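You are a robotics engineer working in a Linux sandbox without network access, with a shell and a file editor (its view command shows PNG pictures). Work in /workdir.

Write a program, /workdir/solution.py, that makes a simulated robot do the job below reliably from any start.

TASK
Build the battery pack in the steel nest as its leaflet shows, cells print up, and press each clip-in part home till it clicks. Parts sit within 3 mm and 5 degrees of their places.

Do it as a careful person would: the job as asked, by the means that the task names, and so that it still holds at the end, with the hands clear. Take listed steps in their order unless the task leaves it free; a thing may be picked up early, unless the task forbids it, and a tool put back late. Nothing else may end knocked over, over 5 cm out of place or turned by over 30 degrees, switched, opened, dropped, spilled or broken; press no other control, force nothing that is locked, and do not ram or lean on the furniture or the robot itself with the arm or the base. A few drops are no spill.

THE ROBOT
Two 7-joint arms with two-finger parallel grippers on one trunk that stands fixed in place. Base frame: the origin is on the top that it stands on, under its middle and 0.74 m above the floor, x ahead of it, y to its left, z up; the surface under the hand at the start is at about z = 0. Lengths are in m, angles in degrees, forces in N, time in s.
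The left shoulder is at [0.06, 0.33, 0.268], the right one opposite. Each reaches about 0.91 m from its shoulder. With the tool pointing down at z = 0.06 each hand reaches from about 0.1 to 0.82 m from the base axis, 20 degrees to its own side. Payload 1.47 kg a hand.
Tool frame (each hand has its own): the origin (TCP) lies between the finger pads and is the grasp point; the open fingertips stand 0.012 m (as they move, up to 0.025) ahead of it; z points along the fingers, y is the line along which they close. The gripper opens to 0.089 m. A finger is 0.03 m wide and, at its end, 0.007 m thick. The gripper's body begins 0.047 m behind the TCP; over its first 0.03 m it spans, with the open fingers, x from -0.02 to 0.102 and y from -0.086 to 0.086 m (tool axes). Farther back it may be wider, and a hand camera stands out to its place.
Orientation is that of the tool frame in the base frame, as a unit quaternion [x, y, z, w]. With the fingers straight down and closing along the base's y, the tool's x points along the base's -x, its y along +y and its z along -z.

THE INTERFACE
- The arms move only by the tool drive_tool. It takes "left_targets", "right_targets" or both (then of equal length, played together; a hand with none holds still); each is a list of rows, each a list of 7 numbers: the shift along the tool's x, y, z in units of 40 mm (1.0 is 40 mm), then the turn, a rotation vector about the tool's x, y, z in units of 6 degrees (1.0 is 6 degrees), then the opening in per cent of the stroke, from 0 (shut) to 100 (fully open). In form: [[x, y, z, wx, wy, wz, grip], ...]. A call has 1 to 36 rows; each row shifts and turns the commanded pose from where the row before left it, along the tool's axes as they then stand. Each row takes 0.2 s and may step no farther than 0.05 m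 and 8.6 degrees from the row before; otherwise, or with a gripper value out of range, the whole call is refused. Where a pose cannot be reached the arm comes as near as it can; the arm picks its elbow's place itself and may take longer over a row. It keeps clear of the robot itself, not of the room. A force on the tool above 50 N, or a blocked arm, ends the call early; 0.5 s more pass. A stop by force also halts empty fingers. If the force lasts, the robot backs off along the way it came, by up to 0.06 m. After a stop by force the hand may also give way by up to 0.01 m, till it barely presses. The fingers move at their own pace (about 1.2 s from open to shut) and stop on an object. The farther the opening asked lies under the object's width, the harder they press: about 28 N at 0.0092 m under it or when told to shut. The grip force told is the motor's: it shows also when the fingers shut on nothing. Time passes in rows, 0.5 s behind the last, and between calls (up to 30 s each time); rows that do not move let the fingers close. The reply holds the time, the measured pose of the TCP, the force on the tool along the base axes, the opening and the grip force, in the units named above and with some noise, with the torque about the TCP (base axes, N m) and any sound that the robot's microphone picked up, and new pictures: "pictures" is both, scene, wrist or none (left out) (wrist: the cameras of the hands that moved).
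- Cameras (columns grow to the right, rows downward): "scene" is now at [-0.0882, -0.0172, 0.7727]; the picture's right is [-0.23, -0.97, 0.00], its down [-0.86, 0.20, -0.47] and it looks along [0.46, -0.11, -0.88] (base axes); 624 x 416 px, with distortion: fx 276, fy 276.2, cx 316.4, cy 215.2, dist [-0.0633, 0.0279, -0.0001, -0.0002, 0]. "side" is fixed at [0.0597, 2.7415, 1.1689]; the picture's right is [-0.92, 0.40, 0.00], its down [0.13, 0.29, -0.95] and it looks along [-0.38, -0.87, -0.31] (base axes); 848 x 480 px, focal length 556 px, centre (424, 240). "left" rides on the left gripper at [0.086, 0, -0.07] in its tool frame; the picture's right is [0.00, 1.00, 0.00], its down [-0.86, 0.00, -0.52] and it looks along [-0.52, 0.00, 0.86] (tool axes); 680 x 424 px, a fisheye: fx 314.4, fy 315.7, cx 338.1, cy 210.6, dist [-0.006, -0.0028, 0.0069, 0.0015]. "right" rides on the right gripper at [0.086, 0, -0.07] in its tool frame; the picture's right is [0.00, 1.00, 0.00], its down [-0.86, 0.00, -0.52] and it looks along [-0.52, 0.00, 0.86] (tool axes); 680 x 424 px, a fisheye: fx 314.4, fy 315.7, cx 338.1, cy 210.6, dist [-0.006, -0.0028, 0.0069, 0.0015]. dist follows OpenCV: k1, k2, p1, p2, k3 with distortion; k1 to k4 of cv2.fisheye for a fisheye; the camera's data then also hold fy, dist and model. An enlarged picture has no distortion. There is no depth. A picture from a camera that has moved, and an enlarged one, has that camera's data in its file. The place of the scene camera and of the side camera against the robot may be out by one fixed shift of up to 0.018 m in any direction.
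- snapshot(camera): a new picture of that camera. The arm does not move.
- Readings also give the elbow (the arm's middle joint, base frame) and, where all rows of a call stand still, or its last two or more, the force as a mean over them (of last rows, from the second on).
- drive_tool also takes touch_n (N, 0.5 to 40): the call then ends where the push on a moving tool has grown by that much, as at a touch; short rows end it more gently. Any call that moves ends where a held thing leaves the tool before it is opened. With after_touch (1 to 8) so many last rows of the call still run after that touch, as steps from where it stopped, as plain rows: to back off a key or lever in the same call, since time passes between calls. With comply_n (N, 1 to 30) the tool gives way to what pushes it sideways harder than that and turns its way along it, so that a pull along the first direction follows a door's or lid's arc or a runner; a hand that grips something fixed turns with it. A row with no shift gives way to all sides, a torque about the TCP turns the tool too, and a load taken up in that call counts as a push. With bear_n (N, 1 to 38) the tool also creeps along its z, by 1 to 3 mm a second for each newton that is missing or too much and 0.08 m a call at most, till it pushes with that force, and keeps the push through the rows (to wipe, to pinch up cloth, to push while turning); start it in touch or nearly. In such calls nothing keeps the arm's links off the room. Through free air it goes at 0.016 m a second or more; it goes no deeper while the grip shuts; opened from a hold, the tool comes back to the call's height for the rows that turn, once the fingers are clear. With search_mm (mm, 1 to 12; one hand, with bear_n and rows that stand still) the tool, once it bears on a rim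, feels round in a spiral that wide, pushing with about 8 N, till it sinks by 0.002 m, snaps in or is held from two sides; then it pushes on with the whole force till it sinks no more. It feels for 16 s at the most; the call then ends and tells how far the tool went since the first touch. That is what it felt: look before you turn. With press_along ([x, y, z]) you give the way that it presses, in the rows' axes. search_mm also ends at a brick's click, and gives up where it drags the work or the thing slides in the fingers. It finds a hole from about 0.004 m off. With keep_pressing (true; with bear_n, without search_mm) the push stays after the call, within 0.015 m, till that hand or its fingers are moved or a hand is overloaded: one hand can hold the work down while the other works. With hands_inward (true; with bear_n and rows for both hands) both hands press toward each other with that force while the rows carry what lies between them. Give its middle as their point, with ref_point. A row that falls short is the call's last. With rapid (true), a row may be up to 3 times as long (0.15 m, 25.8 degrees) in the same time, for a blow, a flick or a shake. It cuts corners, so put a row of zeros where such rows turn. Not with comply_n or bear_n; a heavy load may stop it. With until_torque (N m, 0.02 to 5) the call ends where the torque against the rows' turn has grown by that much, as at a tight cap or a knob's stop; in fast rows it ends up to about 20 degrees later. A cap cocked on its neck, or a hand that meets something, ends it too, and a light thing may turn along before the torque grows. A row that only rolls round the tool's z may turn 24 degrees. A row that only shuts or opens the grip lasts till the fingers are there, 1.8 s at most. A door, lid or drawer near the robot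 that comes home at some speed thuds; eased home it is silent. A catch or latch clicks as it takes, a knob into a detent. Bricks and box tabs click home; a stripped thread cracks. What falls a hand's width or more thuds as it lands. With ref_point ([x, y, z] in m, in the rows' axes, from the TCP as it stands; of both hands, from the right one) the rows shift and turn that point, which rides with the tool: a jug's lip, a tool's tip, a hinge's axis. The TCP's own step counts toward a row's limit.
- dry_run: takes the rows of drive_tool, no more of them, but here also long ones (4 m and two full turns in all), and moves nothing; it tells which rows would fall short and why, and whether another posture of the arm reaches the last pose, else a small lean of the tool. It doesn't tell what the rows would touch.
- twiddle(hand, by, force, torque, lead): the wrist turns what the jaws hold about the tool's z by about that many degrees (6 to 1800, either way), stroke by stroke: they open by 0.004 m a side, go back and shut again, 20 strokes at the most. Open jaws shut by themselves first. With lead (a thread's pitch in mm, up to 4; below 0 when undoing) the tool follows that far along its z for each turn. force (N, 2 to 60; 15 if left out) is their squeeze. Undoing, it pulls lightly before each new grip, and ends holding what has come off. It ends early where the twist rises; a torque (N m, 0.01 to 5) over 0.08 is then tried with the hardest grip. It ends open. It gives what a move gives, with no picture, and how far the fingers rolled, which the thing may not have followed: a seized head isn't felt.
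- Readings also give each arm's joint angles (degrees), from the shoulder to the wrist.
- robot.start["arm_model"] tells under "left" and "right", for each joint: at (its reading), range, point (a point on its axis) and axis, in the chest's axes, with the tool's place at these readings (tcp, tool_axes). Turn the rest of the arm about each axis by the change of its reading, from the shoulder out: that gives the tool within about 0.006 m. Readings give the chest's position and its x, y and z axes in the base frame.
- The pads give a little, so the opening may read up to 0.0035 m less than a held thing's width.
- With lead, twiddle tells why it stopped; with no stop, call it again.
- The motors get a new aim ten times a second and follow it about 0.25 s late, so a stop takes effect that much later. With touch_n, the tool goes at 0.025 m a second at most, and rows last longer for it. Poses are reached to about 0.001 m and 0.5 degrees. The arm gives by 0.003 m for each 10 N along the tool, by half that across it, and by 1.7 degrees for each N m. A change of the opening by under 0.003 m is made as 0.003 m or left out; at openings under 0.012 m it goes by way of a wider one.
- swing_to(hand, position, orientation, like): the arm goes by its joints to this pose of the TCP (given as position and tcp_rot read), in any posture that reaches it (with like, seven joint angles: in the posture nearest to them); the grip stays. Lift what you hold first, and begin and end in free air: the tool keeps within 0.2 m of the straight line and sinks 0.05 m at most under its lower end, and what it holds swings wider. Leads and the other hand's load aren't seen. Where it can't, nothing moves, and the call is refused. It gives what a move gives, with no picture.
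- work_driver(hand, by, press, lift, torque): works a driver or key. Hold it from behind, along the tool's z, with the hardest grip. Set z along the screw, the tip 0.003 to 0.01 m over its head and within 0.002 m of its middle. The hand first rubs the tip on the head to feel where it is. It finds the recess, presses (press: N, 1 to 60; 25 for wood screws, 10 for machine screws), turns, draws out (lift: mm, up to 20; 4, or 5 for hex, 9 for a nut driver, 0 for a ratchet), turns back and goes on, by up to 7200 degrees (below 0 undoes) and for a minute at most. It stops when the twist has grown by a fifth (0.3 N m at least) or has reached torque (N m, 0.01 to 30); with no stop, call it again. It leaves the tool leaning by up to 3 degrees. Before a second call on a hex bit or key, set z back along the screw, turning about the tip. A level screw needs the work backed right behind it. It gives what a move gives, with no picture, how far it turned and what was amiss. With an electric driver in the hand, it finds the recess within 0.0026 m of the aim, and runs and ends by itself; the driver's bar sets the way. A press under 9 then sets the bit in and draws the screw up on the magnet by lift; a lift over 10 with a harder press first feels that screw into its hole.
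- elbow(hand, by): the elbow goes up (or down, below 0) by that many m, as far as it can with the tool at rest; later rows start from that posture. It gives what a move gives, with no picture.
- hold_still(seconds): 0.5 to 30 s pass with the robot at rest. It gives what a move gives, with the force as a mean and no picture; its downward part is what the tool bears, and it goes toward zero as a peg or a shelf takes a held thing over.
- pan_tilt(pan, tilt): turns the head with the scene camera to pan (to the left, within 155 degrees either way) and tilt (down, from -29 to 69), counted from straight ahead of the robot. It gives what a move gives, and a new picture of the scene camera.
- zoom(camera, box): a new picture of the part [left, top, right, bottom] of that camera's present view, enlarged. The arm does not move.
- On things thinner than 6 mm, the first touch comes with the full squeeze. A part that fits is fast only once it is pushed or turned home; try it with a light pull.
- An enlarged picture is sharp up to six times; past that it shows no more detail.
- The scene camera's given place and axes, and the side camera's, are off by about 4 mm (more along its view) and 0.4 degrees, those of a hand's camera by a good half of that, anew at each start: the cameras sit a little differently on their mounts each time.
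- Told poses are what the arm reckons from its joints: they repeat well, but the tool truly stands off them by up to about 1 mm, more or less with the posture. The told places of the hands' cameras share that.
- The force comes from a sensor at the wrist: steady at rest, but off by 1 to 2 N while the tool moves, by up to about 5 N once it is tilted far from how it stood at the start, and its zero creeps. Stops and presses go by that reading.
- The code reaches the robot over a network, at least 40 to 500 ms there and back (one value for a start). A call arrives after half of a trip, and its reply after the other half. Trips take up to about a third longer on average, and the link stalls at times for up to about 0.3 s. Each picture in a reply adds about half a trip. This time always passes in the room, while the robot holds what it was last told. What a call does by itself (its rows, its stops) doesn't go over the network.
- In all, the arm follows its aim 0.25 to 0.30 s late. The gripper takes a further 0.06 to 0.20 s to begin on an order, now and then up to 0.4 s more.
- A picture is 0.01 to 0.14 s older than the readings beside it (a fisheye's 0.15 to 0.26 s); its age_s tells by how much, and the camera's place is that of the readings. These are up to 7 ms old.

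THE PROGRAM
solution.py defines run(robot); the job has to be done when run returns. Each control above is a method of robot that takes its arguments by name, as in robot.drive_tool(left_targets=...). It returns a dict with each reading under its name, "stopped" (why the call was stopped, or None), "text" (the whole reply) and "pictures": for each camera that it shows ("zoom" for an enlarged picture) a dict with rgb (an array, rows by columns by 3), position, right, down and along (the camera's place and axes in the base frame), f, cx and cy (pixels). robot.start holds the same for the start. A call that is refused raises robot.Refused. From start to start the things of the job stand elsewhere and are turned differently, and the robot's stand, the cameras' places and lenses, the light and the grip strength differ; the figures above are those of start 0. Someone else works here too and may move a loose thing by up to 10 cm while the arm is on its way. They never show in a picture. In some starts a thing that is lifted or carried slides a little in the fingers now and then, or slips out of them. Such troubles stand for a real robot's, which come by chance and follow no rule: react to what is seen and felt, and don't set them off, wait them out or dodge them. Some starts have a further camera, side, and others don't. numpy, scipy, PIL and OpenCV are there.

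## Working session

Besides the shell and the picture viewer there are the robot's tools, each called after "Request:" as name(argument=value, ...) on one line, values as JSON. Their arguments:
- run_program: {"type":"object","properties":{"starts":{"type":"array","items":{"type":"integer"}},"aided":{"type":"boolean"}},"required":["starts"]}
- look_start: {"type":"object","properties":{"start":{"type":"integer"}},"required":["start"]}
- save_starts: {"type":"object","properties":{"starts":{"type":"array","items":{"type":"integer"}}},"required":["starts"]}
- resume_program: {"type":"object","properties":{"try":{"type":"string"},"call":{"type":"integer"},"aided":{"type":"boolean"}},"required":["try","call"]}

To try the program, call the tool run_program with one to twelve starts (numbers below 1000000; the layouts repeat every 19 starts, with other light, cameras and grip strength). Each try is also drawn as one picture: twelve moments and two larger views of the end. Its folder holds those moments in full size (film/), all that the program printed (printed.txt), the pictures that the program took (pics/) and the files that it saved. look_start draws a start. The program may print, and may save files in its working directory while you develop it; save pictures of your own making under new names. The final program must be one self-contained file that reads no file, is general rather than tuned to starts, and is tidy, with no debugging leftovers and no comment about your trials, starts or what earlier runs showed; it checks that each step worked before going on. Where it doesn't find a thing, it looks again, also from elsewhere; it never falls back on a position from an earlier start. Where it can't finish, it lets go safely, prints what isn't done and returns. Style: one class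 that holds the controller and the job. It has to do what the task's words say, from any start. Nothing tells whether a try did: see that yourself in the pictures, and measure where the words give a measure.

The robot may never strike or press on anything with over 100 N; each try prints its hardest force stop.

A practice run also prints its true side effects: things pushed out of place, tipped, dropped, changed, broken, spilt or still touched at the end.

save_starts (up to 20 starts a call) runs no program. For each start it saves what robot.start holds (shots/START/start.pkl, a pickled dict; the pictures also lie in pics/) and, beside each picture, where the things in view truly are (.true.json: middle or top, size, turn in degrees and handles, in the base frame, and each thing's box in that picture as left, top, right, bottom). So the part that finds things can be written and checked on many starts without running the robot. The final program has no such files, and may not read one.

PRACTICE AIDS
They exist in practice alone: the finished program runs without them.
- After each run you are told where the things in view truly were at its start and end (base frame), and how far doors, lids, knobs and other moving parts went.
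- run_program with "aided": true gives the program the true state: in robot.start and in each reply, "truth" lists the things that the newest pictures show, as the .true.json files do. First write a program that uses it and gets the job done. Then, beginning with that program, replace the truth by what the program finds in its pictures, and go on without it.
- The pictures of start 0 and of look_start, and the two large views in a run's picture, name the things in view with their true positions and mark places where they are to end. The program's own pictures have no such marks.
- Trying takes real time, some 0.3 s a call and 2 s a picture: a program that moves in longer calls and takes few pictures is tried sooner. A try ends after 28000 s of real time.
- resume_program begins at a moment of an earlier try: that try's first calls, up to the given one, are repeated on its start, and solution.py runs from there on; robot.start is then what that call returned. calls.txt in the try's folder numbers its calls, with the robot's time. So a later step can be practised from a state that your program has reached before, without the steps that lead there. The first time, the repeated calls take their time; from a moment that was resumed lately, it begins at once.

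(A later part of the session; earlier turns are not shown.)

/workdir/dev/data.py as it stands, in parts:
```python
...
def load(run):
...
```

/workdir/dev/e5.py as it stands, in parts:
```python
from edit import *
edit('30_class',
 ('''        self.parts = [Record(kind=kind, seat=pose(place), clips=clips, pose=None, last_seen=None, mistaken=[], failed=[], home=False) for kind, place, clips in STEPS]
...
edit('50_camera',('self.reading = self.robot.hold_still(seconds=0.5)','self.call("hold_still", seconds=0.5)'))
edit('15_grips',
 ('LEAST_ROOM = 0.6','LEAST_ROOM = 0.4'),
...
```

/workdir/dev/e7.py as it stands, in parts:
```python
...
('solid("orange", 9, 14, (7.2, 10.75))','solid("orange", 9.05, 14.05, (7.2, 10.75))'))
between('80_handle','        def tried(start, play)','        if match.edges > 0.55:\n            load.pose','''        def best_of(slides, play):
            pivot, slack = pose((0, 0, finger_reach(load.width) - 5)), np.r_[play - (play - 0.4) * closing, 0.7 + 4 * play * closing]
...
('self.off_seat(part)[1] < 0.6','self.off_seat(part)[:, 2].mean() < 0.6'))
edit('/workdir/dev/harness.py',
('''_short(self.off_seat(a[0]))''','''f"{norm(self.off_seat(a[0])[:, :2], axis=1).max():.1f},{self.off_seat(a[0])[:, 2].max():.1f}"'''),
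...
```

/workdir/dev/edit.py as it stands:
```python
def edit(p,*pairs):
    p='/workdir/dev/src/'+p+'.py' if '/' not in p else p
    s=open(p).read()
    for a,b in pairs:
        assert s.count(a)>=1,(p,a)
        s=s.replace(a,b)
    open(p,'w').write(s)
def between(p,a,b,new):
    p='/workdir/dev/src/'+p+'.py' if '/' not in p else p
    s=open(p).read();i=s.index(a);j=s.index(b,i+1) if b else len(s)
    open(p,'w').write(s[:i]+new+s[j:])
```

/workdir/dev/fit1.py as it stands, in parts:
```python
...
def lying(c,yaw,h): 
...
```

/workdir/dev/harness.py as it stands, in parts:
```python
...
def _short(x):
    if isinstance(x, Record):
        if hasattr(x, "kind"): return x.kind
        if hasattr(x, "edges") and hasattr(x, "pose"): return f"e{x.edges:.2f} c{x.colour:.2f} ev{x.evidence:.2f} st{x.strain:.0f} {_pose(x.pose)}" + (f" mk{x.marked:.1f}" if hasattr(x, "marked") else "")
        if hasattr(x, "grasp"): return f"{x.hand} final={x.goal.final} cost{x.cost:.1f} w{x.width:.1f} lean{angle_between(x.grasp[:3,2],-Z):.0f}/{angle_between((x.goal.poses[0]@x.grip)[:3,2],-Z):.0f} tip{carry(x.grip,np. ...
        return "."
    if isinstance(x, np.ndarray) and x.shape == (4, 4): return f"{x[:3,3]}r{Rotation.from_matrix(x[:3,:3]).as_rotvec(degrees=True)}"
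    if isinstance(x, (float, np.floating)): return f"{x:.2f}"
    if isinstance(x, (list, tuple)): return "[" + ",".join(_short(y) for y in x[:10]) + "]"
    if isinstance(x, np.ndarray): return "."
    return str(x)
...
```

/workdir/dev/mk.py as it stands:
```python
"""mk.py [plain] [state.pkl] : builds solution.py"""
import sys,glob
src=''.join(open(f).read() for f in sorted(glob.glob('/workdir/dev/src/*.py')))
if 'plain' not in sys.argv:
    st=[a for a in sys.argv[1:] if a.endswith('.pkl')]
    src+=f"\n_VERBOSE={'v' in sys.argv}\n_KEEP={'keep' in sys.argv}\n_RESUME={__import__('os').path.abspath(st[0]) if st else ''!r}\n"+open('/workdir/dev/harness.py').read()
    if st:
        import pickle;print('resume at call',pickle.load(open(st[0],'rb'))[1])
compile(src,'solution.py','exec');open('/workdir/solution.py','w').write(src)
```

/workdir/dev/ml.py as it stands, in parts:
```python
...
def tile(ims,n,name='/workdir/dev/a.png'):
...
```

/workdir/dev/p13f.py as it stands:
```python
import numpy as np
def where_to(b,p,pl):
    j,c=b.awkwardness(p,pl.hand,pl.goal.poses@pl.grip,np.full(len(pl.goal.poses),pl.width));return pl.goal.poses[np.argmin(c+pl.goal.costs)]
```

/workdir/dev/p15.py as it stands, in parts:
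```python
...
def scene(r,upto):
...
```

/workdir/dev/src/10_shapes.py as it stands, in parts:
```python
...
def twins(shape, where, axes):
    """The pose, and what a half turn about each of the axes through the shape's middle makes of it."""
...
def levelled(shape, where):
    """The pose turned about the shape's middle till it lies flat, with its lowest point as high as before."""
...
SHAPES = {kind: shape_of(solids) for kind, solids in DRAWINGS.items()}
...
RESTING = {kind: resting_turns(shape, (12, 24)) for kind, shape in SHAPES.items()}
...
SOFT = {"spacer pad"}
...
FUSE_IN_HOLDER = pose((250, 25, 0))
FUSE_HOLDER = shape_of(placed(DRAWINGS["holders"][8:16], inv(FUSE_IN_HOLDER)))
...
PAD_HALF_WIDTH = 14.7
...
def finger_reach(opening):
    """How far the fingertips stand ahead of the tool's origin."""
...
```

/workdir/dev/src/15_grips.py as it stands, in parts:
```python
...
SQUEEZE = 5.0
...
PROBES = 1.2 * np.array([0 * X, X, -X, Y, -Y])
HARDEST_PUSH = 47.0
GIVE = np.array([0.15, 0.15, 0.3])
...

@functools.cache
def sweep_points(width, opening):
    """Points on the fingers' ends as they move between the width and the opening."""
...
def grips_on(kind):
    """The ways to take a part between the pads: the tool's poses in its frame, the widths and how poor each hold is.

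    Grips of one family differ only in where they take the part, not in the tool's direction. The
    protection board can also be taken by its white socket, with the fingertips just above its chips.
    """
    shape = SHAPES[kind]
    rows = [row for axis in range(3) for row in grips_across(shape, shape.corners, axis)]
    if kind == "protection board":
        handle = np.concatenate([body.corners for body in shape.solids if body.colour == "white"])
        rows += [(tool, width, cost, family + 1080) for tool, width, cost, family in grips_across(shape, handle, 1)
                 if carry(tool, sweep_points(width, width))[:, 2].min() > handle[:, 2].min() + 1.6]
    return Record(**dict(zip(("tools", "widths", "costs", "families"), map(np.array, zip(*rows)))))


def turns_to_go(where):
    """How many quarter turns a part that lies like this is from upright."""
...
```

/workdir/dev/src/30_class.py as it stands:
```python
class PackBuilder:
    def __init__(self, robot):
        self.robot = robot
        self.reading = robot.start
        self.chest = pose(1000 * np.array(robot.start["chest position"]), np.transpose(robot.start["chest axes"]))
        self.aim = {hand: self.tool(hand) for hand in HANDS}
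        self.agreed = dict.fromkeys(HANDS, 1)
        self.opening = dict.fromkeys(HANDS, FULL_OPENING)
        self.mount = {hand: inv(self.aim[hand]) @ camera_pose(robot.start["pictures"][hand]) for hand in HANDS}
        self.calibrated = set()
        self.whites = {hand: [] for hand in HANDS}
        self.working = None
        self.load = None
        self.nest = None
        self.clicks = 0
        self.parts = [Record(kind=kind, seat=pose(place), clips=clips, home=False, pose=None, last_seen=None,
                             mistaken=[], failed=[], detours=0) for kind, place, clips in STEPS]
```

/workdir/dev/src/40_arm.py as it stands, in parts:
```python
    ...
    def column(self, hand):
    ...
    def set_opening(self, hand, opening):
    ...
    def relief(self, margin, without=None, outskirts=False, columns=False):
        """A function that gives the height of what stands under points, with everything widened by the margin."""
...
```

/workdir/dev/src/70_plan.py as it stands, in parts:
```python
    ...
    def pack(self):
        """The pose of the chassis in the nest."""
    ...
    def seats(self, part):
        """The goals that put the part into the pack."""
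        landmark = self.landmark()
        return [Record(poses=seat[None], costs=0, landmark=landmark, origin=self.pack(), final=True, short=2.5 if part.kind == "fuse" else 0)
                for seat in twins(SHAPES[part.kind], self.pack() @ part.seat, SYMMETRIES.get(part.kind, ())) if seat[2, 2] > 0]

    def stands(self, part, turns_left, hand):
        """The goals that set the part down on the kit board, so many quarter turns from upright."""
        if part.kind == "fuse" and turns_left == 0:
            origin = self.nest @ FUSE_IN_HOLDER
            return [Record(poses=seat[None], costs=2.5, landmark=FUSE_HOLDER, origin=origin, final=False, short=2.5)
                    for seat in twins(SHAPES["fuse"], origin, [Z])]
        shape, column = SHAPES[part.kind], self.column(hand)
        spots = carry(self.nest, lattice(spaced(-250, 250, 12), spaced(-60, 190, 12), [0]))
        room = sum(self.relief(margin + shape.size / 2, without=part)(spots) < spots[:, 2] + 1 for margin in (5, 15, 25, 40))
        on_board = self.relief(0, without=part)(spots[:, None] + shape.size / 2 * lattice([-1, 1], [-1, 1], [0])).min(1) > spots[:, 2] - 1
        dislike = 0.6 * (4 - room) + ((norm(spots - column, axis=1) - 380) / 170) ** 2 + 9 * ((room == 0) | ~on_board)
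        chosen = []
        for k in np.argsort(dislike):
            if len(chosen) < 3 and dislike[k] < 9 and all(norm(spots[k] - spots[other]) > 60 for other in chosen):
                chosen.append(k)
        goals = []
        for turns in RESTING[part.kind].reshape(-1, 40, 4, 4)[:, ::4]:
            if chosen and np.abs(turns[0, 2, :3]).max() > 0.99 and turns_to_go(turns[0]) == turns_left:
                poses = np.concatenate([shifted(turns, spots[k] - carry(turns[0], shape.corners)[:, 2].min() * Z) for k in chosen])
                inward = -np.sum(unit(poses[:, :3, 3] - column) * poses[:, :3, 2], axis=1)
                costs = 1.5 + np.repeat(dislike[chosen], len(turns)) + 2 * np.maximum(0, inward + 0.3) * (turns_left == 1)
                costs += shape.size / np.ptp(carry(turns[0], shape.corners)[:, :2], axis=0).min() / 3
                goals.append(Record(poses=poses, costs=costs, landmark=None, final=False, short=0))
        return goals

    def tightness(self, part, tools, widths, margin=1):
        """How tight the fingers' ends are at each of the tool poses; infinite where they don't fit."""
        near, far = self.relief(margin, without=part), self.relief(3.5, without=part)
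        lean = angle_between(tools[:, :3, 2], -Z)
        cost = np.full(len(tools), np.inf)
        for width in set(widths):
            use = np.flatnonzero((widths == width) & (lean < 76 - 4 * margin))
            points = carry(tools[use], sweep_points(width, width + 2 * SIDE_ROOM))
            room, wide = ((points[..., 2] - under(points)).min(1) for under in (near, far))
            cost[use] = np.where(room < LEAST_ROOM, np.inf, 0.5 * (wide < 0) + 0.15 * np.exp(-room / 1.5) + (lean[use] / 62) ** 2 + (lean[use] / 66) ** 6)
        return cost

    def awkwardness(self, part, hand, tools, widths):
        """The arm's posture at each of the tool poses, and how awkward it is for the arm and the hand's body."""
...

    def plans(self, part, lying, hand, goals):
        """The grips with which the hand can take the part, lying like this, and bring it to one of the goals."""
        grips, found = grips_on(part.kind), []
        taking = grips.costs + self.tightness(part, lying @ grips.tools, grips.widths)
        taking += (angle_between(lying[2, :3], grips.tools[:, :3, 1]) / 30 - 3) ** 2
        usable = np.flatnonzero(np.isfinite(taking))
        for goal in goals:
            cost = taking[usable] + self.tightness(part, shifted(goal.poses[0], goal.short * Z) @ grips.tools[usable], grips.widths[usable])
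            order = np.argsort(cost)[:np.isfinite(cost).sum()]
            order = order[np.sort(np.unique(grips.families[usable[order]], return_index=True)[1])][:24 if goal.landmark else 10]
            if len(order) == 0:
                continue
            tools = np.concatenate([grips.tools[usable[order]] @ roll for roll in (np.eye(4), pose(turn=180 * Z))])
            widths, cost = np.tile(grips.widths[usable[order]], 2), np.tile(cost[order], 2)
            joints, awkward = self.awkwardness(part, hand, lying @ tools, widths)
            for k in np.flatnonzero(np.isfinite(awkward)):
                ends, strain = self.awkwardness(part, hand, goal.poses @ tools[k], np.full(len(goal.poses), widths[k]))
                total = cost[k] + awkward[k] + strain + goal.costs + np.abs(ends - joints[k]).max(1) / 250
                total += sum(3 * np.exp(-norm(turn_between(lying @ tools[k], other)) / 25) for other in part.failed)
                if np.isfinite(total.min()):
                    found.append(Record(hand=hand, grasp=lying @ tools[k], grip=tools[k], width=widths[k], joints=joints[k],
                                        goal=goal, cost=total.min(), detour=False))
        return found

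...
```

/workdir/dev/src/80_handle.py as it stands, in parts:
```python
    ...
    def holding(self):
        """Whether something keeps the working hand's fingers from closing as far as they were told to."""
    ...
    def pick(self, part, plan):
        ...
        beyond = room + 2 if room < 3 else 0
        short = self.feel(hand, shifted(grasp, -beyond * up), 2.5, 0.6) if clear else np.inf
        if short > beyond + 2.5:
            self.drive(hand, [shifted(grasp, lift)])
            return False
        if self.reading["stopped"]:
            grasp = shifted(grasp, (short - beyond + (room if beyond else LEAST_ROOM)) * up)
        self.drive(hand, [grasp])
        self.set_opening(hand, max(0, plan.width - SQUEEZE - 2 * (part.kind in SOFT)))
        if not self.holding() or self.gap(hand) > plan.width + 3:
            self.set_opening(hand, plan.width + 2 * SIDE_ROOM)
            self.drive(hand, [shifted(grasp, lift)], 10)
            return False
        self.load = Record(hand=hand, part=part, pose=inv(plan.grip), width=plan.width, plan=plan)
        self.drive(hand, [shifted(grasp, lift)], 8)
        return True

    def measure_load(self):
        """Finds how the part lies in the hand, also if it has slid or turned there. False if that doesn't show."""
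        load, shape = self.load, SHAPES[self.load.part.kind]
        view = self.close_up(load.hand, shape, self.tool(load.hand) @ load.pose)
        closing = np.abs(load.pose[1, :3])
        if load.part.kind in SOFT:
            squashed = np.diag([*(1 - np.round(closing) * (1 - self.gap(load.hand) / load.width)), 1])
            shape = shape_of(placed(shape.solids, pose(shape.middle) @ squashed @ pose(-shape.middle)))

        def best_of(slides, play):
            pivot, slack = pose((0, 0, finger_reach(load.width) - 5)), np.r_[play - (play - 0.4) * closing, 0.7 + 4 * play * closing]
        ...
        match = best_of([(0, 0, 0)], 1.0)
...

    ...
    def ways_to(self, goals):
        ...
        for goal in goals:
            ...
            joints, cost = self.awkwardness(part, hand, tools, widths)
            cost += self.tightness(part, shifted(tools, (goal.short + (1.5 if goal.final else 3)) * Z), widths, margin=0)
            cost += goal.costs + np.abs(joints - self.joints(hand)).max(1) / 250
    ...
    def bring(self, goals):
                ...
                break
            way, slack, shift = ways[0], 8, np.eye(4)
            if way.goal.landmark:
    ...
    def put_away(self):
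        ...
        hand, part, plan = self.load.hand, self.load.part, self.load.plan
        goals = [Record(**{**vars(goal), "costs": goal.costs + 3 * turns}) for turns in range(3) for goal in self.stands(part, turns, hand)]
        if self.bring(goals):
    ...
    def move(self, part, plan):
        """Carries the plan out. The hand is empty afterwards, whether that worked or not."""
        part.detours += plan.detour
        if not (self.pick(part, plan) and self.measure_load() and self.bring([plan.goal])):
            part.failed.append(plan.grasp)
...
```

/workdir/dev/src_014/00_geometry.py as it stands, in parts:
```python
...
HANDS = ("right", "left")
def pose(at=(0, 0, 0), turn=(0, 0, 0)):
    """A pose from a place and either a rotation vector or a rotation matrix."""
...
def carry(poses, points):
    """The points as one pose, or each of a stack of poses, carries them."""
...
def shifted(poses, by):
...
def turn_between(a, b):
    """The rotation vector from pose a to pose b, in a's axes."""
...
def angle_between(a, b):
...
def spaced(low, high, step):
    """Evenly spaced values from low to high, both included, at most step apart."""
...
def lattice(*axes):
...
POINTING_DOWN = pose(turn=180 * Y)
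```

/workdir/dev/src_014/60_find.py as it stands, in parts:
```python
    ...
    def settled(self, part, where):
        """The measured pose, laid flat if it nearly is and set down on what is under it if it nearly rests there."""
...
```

View /workdir/dev/a.png

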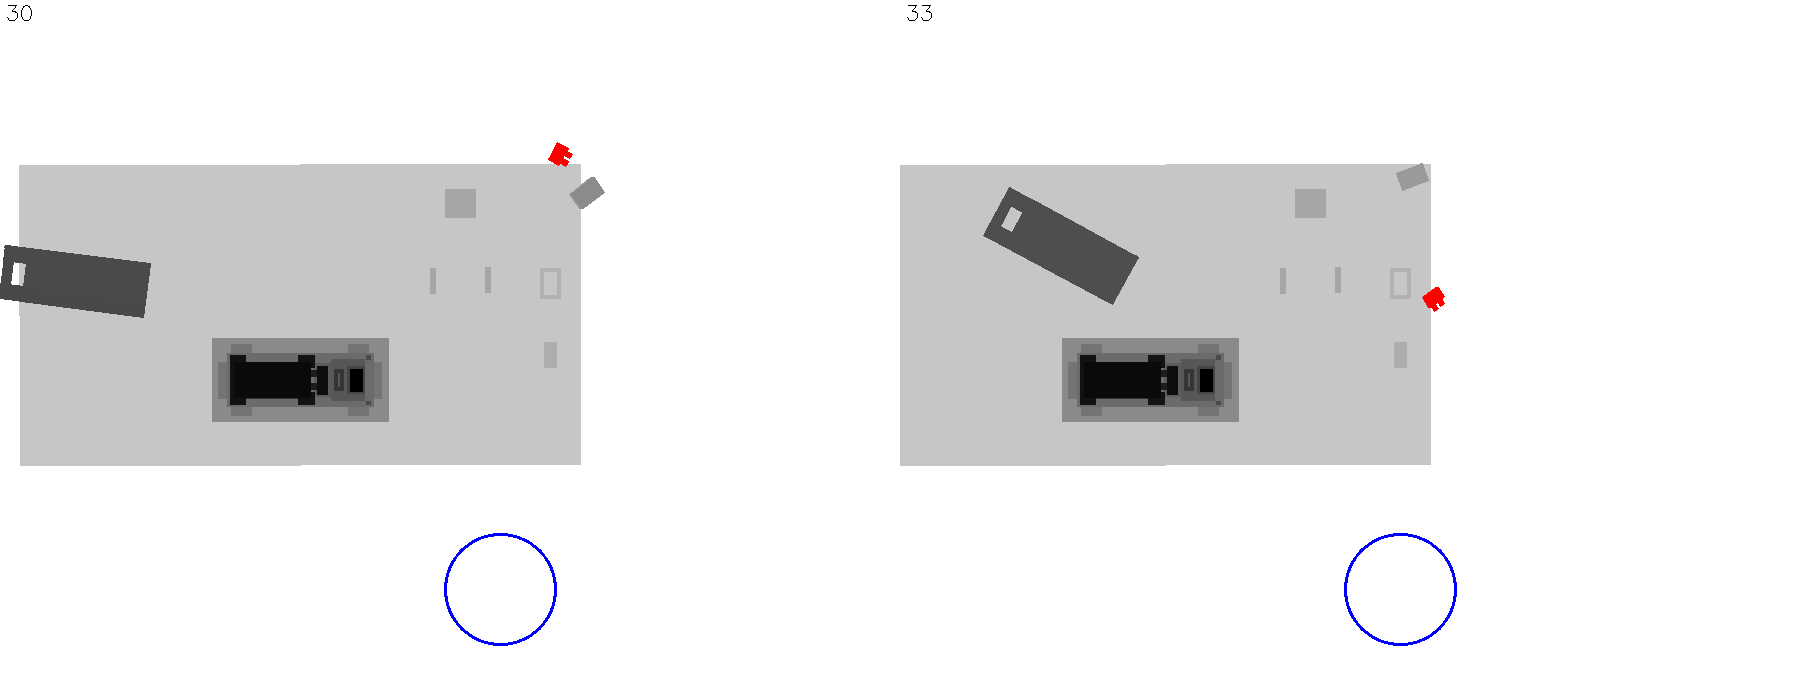

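```bash
cd /workdir/dev; cat > e8.py <<'EOF'
from edit import *
edit('15_grips',
('''    return Record(**dict(zip(("tools", "widths", "costs", "families"), map(np.array, zip(*rows)))))
''','''    return grip_table(rows, rough=False)


def pinches_on(shape, where):
    """Rough grips on a part however it lies: the fingers close level, from any side, on what is between them."""
    rows, points = [], np.vstack([shape.edges.points, shape.faces.points])
    level = where[:2, np.argmin(np.abs(where[2, :3]))]
    facing = pose(carry(where, shape.middle[None])[0], np.degrees(np.arctan2(level[1], level[0])) * Z)
    for family, (yaw, pitch) in enumerate(lattice(range(0, 180, 15), range(-40, 41, 20))):
        turn = inv(where) @ facing @ pose(turn=yaw * Z) @ POINTING_DOWN @ pose(turn=pitch * Y)
        local = carry(inv(turn), points)
        width, skew = np.ceil(np.ptp(local[:, 1])), np.degrees(np.arccos(min(1, np.abs(turn[:3, 1]).max())))
        for x, depth in lattice(spaced(-21, 21, 3), local[:, 2].min() + np.r_[2:6:0.5, 6:16, 16:26:2]) if width <= 65 else ():
            held = local[(np.abs(local[:, 0] - x) < PAD_HALF_WIDTH - 1) & (local[:, 2] < depth - 1)]
            if len(held) > 5 and np.ptp(held[:, 1]) > 0.7 * width:
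                area = np.ptp(held[:, 0]) * np.ptp(held[:, 2]) + 1
                cost = np.log(120 / min(area, 120)) + abs(held[:, 0].mean()) / 10 + (x / 30) ** 2 + (skew / 25) ** 2
                rows.append((turn @ pose((x, (local[:, 1].min() + local[:, 1].max()) / 2, depth - finger_reach(width))), width, cost, family))
    return grip_table(rows, rough=True)
'''),
('''@functools.cache
def grips_on(kind):''','''def grip_table(rows, rough):
    tools, widths, costs, families = (np.array([row[k] for row in rows]) for k in range(4))
    return Record(tools=tools.reshape(-1, 4, 4), widths=widths, costs=costs, families=families, rough=rough)


@functools.cache
def grips_on(kind):'''))
between('70_plan','    def stands(self','    def tightness','''    def stands(self, part, hand, lying):
        """The goal that sets the part down on a free spot of the kit board, lying like this but turned any way round."""
        shape = SHAPES[part.kind]
        spots = carry(self.nest, lattice(spaced(-250, 250, 12), spaced(-60, 190, 12), [0]))
        room = sum(self.relief(margin + shape.size / 2, without=part)(spots) < spots[:, 2] + 1 for margin in (5, 15, 25, 40))
        footprint = spots[:, None] + shape.size / 2 * lattice([-1, 1], [-1, 1], [0])
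        on_board = self.relief(0, without=part)(footprint).min(1) > spots[:, 2] - 1
        dislike = 0.6 * (4 - room) + ((norm(spots - self.column(hand), axis=1) - 380) / 170) ** 2 + 30 * ((room == 0) | ~on_board)
        chosen = []
        for k in np.argsort(dislike):
            if len(chosen) < 3 and all(norm(spots[k] - spots[other]) > 60 for other in chosen):
                chosen.append(k)
        turns = np.array([pose(turn=yaw * Z) @ pose(turn=lying[:3, :3]) @ pose(-shape.middle) for yaw in range(0, 360, 30)])
        corners = carry(turns[0], shape.corners)
        poses = np.concatenate([shifted(turns, spots[k] - corners[:, 2].min() * Z) for k in chosen])
        wobble = np.ptp(corners[:, 2]) / np.min(np.abs(lying[2, :3]) * 1000 + shape.high - shape.low) / 3
        return Record(poses=poses, costs=np.repeat(dislike[chosen], len(turns)) + wobble + EXTRA_MOVE, landmark=None, short=0)

    def stages(self, part, hand, turns_left):
        """The goals that set the part down so many quarter turns from upright. The fuse can stand only in its holder."""
        if part.kind == "fuse" and turns_left == 0:
            origin = self.nest @ FUSE_IN_HOLDER
            return [Record(poses=seat[None], costs=EXTRA_MOVE, landmark=FUSE_HOLDER, origin=origin, short=2.5)
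                    for seat in twins(SHAPES["fuse"], origin, [Z])]
        return [self.stands(part, hand, lying) for lying in RESTING[part.kind][::40]
                if np.abs(lying[2, :3]).max() > 0.99 and turns_to_go(lying) == turns_left]

''')
between('70_plan','    def plans(self',None,'''    def reaches(self, part, hand, poses, tools, widths):
        """The postures and their awkwardness for each of the grips on the part at each of the poses."""
        joints, cost = self.awkwardness(part, hand, (poses @ tools[:, None]).reshape(-1, 4, 4), np.repeat(widths, len(poses)))
        return joints.reshape(len(tools), len(poses), 7), cost.reshape(len(tools), len(poses))

    def plans(self, part, grips, lyings, hand, goals):
        """The grips with which the hand can bring the part to one of the goals, with the cost from each of the poses."""
        taking = grips.costs + self.tightness(part, lyings[0] @ grips.tools, grips.widths)
        taking += (angle_between(lyings[0, 2, :3], grips.tools[:, :3, 1]) / 30 - 3) ** 2
        usable, found = np.flatnonzero(np.isfinite(taking)), []
        for goal in goals:
            placing = shifted(goal.poses[np.argmin(goal.costs)], goal.short * Z) @ grips.tools[usable]
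            cost = taking[usable] + self.tightness(part, placing, grips.widths[usable])
            order = np.argsort(cost)[:np.isfinite(cost).sum()]
            order = order[np.sort(np.unique(grips.families[usable[order]], return_index=True)[1])][:24 if goal.landmark else 10]
            tools = np.concatenate([grips.tools[usable[order]] @ roll for roll in (np.eye(4), pose(turn=180 * Z))])
            widths, cost = np.tile(grips.widths[usable[order]], 2), np.tile(cost[order], 2)
            joints, before = self.reaches(part, hand, lyings, tools, widths)
            use = np.flatnonzero(np.isfinite(before).any(1))
            for k, ends, after in zip(use, *self.reaches(part, hand, goal.poses, tools[use], widths[use])):
                costs = cost[k] + before[k] + np.min(after + goal.costs + np.abs(ends - joints[k][:, None]).max(2) / 250, axis=1)
                found.append(Record(hand=hand, grasp=lyings[0] @ tools[k], grip=tools[k], width=widths[k], joints=joints[k, 0],
                                    rough=grips.rough, goal=goal, costs=costs))
        return found

    def best_plan(self, part):
        """The best way to bring the part nearer to its seat: straight there, or turned toward upright, or first into the open."""
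        shape, grips = SHAPES[part.kind], grips_on(part.kind)
        goals = {hand: self.seats(part) + self.stages(part, hand, turns_to_go(part.pose) - 1) for hand in HANDS}
        found = []

        def cost(plan):
            return plan.costs[0] + sum(3 * np.exp(-norm(turn_between(plan.grasp, other)) / 25) for other in part.failed)
        for hand in HANDS:
            if all(cost(plan) > 8 for plan in found):
                found += self.plans(part, grips, part.pose[None], hand, goals[hand])
        for hand in HANDS:
            if all(cost(plan) > 11 and (not plan.rough or cost(plan) > 22) for plan in found):
                clearing = self.stands(part, hand, part.pose)
                flat = np.array([levelled(shape, lying) for lying in clearing.poses])
                onward = [plan.costs for other in HANDS for plan in self.plans(part, grips, flat, other, goals[other])]
                clearing.costs = clearing.costs + np.min([np.full(len(flat), 25.0), *onward], axis=0)
                clearing.short = 8
                found += self.plans(part, pinches_on(shape, part.pose), part.pose[None], hand, [clearing])
        return min((plan for plan in found if np.isfinite(cost(plan))), key=cost, default=None)

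''')
edit('70_plan',('origin=self.pack(), final=True, short=','origin=self.pack(), short='))
edit('15_grips',('HARDEST_PUSH = 47.0','EXTRA_MOVE = 2.5\nHARDEST_PUSH = 47.0'))
edit('30_class',('failed=[], detours=0)','failed=[])'))
edit('80_handle',
('        part.detours += plan.detour\n',''),
('(1.5 if goal.final else 3)','(1.5 if goal.landmark else 3)'),
('for goal in self.stands(part, turns, hand)]','for goal in self.stages(part, hand, turns)]'),
('''        self.set_opening(hand, max(0, plan.width - SQUEEZE - 2 * (part.kind in SOFT)))
''','''        self.set_opening(hand, max(0, plan.width - SQUEEZE - 2 * (part.kind in SOFT)))
        while plan.rough and self.opening[hand] > 0 and self.reading[hand + "_grasp_force"] < (3 if part.kind in SOFT else 9):
            self.set_opening(hand, max(0, self.opening[hand] - 4))
'''),
('''        load, shape = self.load, SHAPES[self.load.part.kind]
        view = self.close_up''','''        load, shape = self.load, SHAPES[self.load.part.kind]
        if load.plan.rough:
            return self.holding()
        view = self.close_up'''),
('way, slack, shift = ways[0], 8, np.eye(4)','way, slack, shift = ways[0], 8 + ways[0].goal.short, np.eye(4)'))
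edit('/workdir/dev/harness.py',('final={x.goal.final} cost{x.cost:.1f}',"{'rough' if x.rough else 'stand' if not x.goal.landmark else 'holder' if x.goal.landmark is FUSE_HOLDER else 'SEAT'} cost{x.costs[0]:.1f}"))
EOF
python e8.py; cat > p13.py <<'EOF'
from p15 import *
from p13f import where_to
only=sys.argv[2:] 
for r in list(S)[int(sys.argv[1])::2]:
    b,_=scene(r,0);t=time.time()
    print(r,end=' ')
    for p in b.parts:
        if not only or p.kind[-4:] in only:
          print(p.kind[-4:],end=':')
          for k in range(4):
            pl=b.best_plan(p)
            if not pl: print('NONE!!',end='');break
            W=where_to(b,p,pl);U=W@pl.grip;a=angle_between(pl.grasp[:3,2],-Z);c=angle_between(U[:3,2],-Z);final=pl.goal.landmark and pl.goal.landmark is not FUSE_HOLDER
            print(f"{'L' if pl.hand=='left' else ''}{'F' if final else 'r' if pl.rough else 's%d'%turns_to_go(W)}"+(f"[{pl.costs[0]:.1f} w{pl.width:.0f} {a:.0f}/{c:.0f}]" if pl.costs[0]>4 else ''),end='');p.pose=b.settled(p,levelled(SHAPES[p.kind],W)) if pl.rough else W
            if final: break
          print(end=' ')
        p.pose=b.pack()@p.seat;p.home=True
    print(round(time.time()-t),flush=True)
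EOF
export OMP_NUM_THREADS=1 OPENBLAS_NUM_THREADS=1; (python p13.py 0 > o0.txt 2>&1 &  python p13.py 1 > o1.txt 2>&1; wait); cat o0.txt o1.txt
```

```text
19 ssis:F oard:F cell:F  pad:F cell:F[4.4 w36 14/0] idge:r[9.6 w24 20/20]F[5.9 w28 55/35] lock:F[4.1 w22 40/50] fuse:F[11.6 w19 25/65] over:F  cap:F 30
21 ssis:F oard:F cell:F  pad:F cell:F idge:F[6.1 w28 55/35] lock:F[4.8 w22 40/50] fuse:r[13.0 w20 0/0]s0[9.0 w19 60/30]F over:F  cap:F 13
24 ssis:F oard:F cell:F  pad:F cell:F idge:F[6.0 w28 55/35] lock:F fuse:r[13.9 w22 0/0]s0[9.4 w19 60/30]F over:F  cap:F 14
27 ssis:F oard:F cell:F  pad:F cell:F idge:F[7.2 w28 50/40] lock:F[5.3 w22 45/45] fuse:s0[13.0 w19 60/30]F over:F  cap:F 12
30 ssis:F oard:F cell:F  pad:F cell:F idge:F[7.3 w28 50/40] lock:F fuse:r[14.0 w25 20/20]Ls0[8.8 w19 60/30]F over:F  cap:F 14
33 ssis:F oard:F cell:F  pad:F cell:F idge:s0[10.6 w28 55/35]F lock:F[7.7 w22 50/40] fuse:r[14.1 w22 0/0]Ls0[8.9 w19 60/30]F over:F  cap:F 14
37 ssis:F oard:F cell:F  pad:F cell:F idge:F[7.2 w28 25/65] lock:F[8.8 w22 65/30] fuse:s0[9.8 w19 60/30]F over:F  cap:F 10
20 ssis:F oard:F cell:F  pad:F cell:F idge:r[10.5 w29 20/20]s0[7.2 w28 55/35]F lock:F fuse:r[13.0 w19 0/0]s0[9.1 w19 60/30]F over:F  cap:F 34
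23 ssis:F oard:F cell:F  pad:F cell:F idge:s0[8.6 w28 45/45]F lock:F fuse:r[14.9 w19 20/20]Ls0[8.9 w19 60/30]F over:F  cap:F 15
25 ssis:F oard:F cell:F  pad:F cell:F idge:F[9.2 w28 35/55] lock:F fuse:Ls0[10.3 w19 60/30]F[4.3 w19 0/0] over:F  cap:F 11
28 ssis:F oard:F cell:F  pad:r[5.0 w36 0/0]F cell:F idge:F[5.9 w28 55/35] lock:F[7.2 w22 40/50] fuse:s0[12.5 w19 60/30]F over:F  cap:s1[9.7 w28 30/60]F[5.2 w28 40/50] 18
31 ssis:F oard:F cell:F[4.4 w36 21/25]  pad:F cell:F idge:F[4.3 w28 52/15] lock:F[8.4 w22 57/55] fuse:r[14.1 w23 0/0]s0[9.3 w19 60/30]F over:F  cap:F[4.0 w18 18/0] 14
36 ssis:F oard:F cell:F  pad:F cell:F idge:r[10.7 w24 20/20]F[6.0 w28 55/35] lock:F[6.1 w22 35/55] fuse:r[9.8 w19 0/0]s0[6.2 w5 55/35]F over:F  cap:F 19
```

```bash
cd /workdir/dev; python mk.py; df -h /workdir | tail -1; du -sh /workdir/runs
```

```text
/dev/vda        252G  4.8G   77G   6% /
3.0G	/workdir/runs
```

Request:
run_program(starts=[39,41,42,44,45,47,48,49,51,52,54,55], aided=true)

```text
start 39: the simulator could not run this start; take another

start 41: the simulator could not run this start; take another

start 42: the program did not end by itself; ended at 63 s after 44 calls; force stops 0; side effects: none; picture: runs/016_start42/film.png
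truly, at the start (base frame, m): pack chassis middle [0.175, 0.112, 0.022], turned -45.0 degrees; pack cell middle [0.159, -0.115, 0.01], turned 160.0 degrees; spacer pad middle [0.448, -0.074, 0.01], turned -79.0 degrees; pack cell middle [0.299, -0.241, 0.013], turned -90.0 degrees; protection board middle [0.447, -0.24, 0.021], turned -90.0 degrees; tab bridge middle [0.224, -0.244, 0.013], turned -141.0 degrees; terminal block middle [0.367, -0.33, 0.025], turned -90.0 degrees; fuse middle [0.496, -0.322, 0.003], turned 86.0 degrees; pack cover middle [0.382, 0.068, 0.023], turned 165.0 degrees; terminal cap middle [0.419, -0.337, 0.014], turned 25.0 degrees; pack kit board middle [0.335, -0.08, 0.008], turned -90.0 degrees; assembly nest middle [0.27, -0.08, 0.018], turned -90.0 degrees; new anvil middle [0.365, 0.25, 0.019], turned -90.0 degrees; pack leaflet middle [0.628, -0.153, 0.133], turned -89.0 degrees; anvil holder middle [0.365, 0.25, 0.005], turned -90.0 degrees; stop bar middle [0.293, 0.4, 0.096], turned -90.0 degrees
truly, at the end (base frame, m): pack chassis middle [0.175, 0.112, 0.022], turned -45.0 degrees; pack cell middle [0.159, -0.115, 0.01], turned 160.0 degrees; spacer pad middle [0.448, -0.074, 0.01], turned -79.0 degrees; pack cell middle [0.299, -0.241, 0.013], turned -90.0 degrees; protection board middle [0.447, -0.24, 0.021], turned -90.0 degrees; tab bridge middle [0.224, -0.244, 0.013], turned -141.0 degrees; terminal block middle [0.367, -0.33, 0.025], turned -90.0 degrees; fuse middle [0.496, -0.322, 0.003], turned 86.0 degrees; pack cover middle [0.382, 0.068, 0.023], turned 165.0 degrees; terminal cap middle [0.419, -0.337, 0.014], turned 25.0 degrees; assembly nest middle [0.27, -0.08, 0.018], turned -90.0 degrees; pack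 kit board middle [0.335, -0.08, 0.008], turned -90.0 degrees; stop bar middle [0.293, 0.4, 0.096], turned -90.0 degrees; upper die shoe middle [0.287, 0.4, 0.073], turned -90.0 degrees; knurled nut middle [0.242, 0.4, 0.055], turned -90.0 degrees; burnt anvil middle [0.385, 0.52, 0.014], turned -90.0 degrees

start 44: the simulator could not run this start; take another

start 45: the simulator could not run this start; take another

start 47: the simulator could not run this start; take another

start 48: the simulator could not run this start; take another

start 49: the simulator could not run this start; take another

start 51: the simulator could not run this start; take another

start 52: the simulator could not run this start; take another

start 54: the simulator could not run this start; take another

start 55: the simulator could not run this start; take another
```

```bash
cd /workdir/runs; ls -d 016*; for d in 016*; do echo $d $(ls $d | wc -l) $(tail -1 $d/log.txt 2>/dev/null | cut -c1-100); done; cat 016_start42/printed.txt; tail -5 016_start42/log.txt; tail -3 016_start42/calls.txt; free -m; dmesg 2>/dev/null | tail -8; ps aux --sort=-rss | head -5 | cut -c1-160; cat /sys/fs/cgroup/memory.events 2>/dev/null
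```

```text
016_start39
016_start41
016_start42
016_start44
016_start45
016_start47
016_start48
016_start49
016_start51
016_start52
016_start54
016_start55
016_start39 8 spot(terminal block) -> False [250. 101.2 39.3]r[-176.8 -0.1 10.7]
016_start41 8 spot(terminal block) -> False [224.1 167.1 14.1]r[-53.9 65.7 46.4]
016_start42 11 spot(fuse) -> True [232.9 224.3 4.6]r[ 1.7 89.7 -5.7]
016_start44 8 spot(terminal block) -> False [309.9 165.1 10.9]r[ 121.3 26.4 -114.5]
016_start45 8 spot(chassis) -> True [-194.3 -69.6 3.3]r[ -0.5 -2.3 -23. ]
016_start47 8 spot(terminal cap) -> True [308.8 201.4 10.2]r[-173.5 -7.9 -9.1]
016_start48 8 spot(chassis) -> True [-260.2 113.8 2.9]r[ -0.5 -1. -80.4]
016_start49 8 spot(terminal cap) -> True [284.2 188.1 2.4]r[ 7.9 -10.2 124.1]
016_start51 8 spot(chassis) -> True [-148.3 -15.3 5.6]r[ 19.5 -8.7 -75.5]
016_start52 8 spot(terminal block) -> False [-53.6 95.1 37. ]r[-90.7 -51.4 -86.9]
016_start54 8 spot(chassis) -> True [-254. -31. 11.8]r[-19.7 5.6 133.2]
016_start55 8 spot(chassis) -> True [-176.2 -89.9 -2.5]r[ 3.3 -6.3 123.1]
  spot(protection board) -> True [159.5 176.8   6. ]r[ 1.2  1.4 -0.3]
  spot(cell) -> True [159.9  28.2   2.5]r[-0.2 -2.6 -0.9]
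  spot(spacer pad) -> True [ -5.7 177.6  -1.3]r[  -0.     0.3 -169.1]
  spot(cell) -> False [  16.5 -108.6   34.8]r[  6.   88.3 -21.8]
  spot(fuse) -> True [232.9 224.3   4.6]r[ 1.7 89.7 -5.7]
42 61.3 s drive_tool
43 62.5 s hold_still
44 62.6 s zoom
               total        used        free      shared  buff/cache   available
Mem:            3984         270        3810          13          56        3714
Swap:              0           0           0
USER       PID %CPU %MEM    VSZ   RSS TTY      STAT START   TIME COMMAND
root         1  0.3  0.3  68904 14480 ?        S<Ll 17:02   0:57 /process_api --firecracker-init --addr 0.0.0.0:2024 --max-ws-buffer-size 32768 --block-local-co
agent    32435  0.0  0.1   7112  4216 ?        R    21:54   0:00 ps aux --sort=-rss
agent    32437  0.0  0.0   7696  3320 ?        S    21:54   0:00 cut -c1-160
```

```bash
cd /workdir/runs; for d in 016*; do echo $d $(stat -c %y $d/start.pkl $d/log.txt | cut -c12-19) $(wc -l < $d/log.txt) $(grep -o "@[0-9]* t[0-9]*" $d/log.txt | tail -1); done; ls 016_start42 016_start39; cat 016_start39/log.txt | cut -c1-120; for d in 011_start2[0-4]; do echo $d $(stat -c %y $d/* | cut -c12-19 | sort | sed -n '1p;$p'); done
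```

```text
016_start39 21:43:10 21:54:24 16 @20 t24
016_start41 21:43:10 21:54:25 16 @20 t23
016_start42 21:42:59 21:44:34 12 @20 t25
016_start44 21:43:09 21:54:25 16 @20 t25
016_start45 21:43:08 21:54:04 15 @20 t28
016_start47 21:42:58 21:44:42 14 @20 t26
016_start48 21:43:21 21:53:51 15 @20 t21
016_start49 21:42:59 21:46:12 14 @20 t24
016_start51 21:43:24 21:53:53 15 @20 t25
016_start52 21:42:59 21:53:54 16 @20 t22
016_start54 21:43:24 21:53:55 15 @20 t27
016_start55 21:43:22 21:54:21 15 @20 t27
016_start39:
log.txt
o001_calibrate.jpg
o002_find_kit.jpg
o003_find_kit.jpg
pics
printed.txt
solution.py
start.pkl

016_start42:
calls.txt
film
film.png
log.txt
o001_calibrate.jpg
o002_find_kit.jpg
o003_find_kit.jpg
pics
printed.txt
solution.py
start.pkl
find_kit() @0 t0
  park(left) -> True
  fit calibrate o001 e0.76 c0.72 ev0.55 st1 [ 377.6 -269.1  353.3]r[ -0.4 179.9  -0. ] d[ 0. -0. -0.]
  fit find_kit o002 e0.88 c0.77 ev1.05 st1 [270.4 -80.4   6.4]r[  0.    0.  -89.8] d[-0.6 -0.4 -1.6]
  fit find_kit o003 e0.83 c1.00 ev1.37 st2 [-0.3  0.3 -1.3]r[ 0.  -0.  -0.1] d[ 0.3  0.3 -1.3]
<find_kit -> True
survey([chassis,protection board,cell,spacer pad,cell,tab bridge,terminal block,fuse,cover,terminal cap]) @20 t24
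  spot(protection board) -> True [159.4 177.2   6.2]r[ 1.6  0.6 -0.3]
  spot(cell) -> False [158.1  28.6   0.7]r[ 2.3 -0.7  0.5]
  spot(spacer pad) -> True [134.  114.6   7.4]r[-2.  -0.4  6.1]
  spot(cell) -> False [  52.7 -118.9   31.5]r[-66.6 -69.5 -62. ]
  spot(fuse) -> True [219.2  82.9   3.3]r[ 91.1 -35.   91.9]
  spot(cover) -> True [-135.7  182.2    1.2]r[ -0.3  -1.7 169.9]
  spot(terminal cap) -> True [270.1 228.4   1.1]r[ 0.2  6.8 34.6]
  spot(chassis) -> True [-272.6  -51.6   -0.6]r[ -0.    0.4 -27.1]
  spot(terminal block) -> False [250.  101.2  39.3]r[-176.8   -0.1   10.7]
011_start20 00:00:00 18:25:54
011_start21 00:00:00 18:25:58
011_start23 00:00:00 18:24:53
011_start24 00:00:00 18:26:01
```

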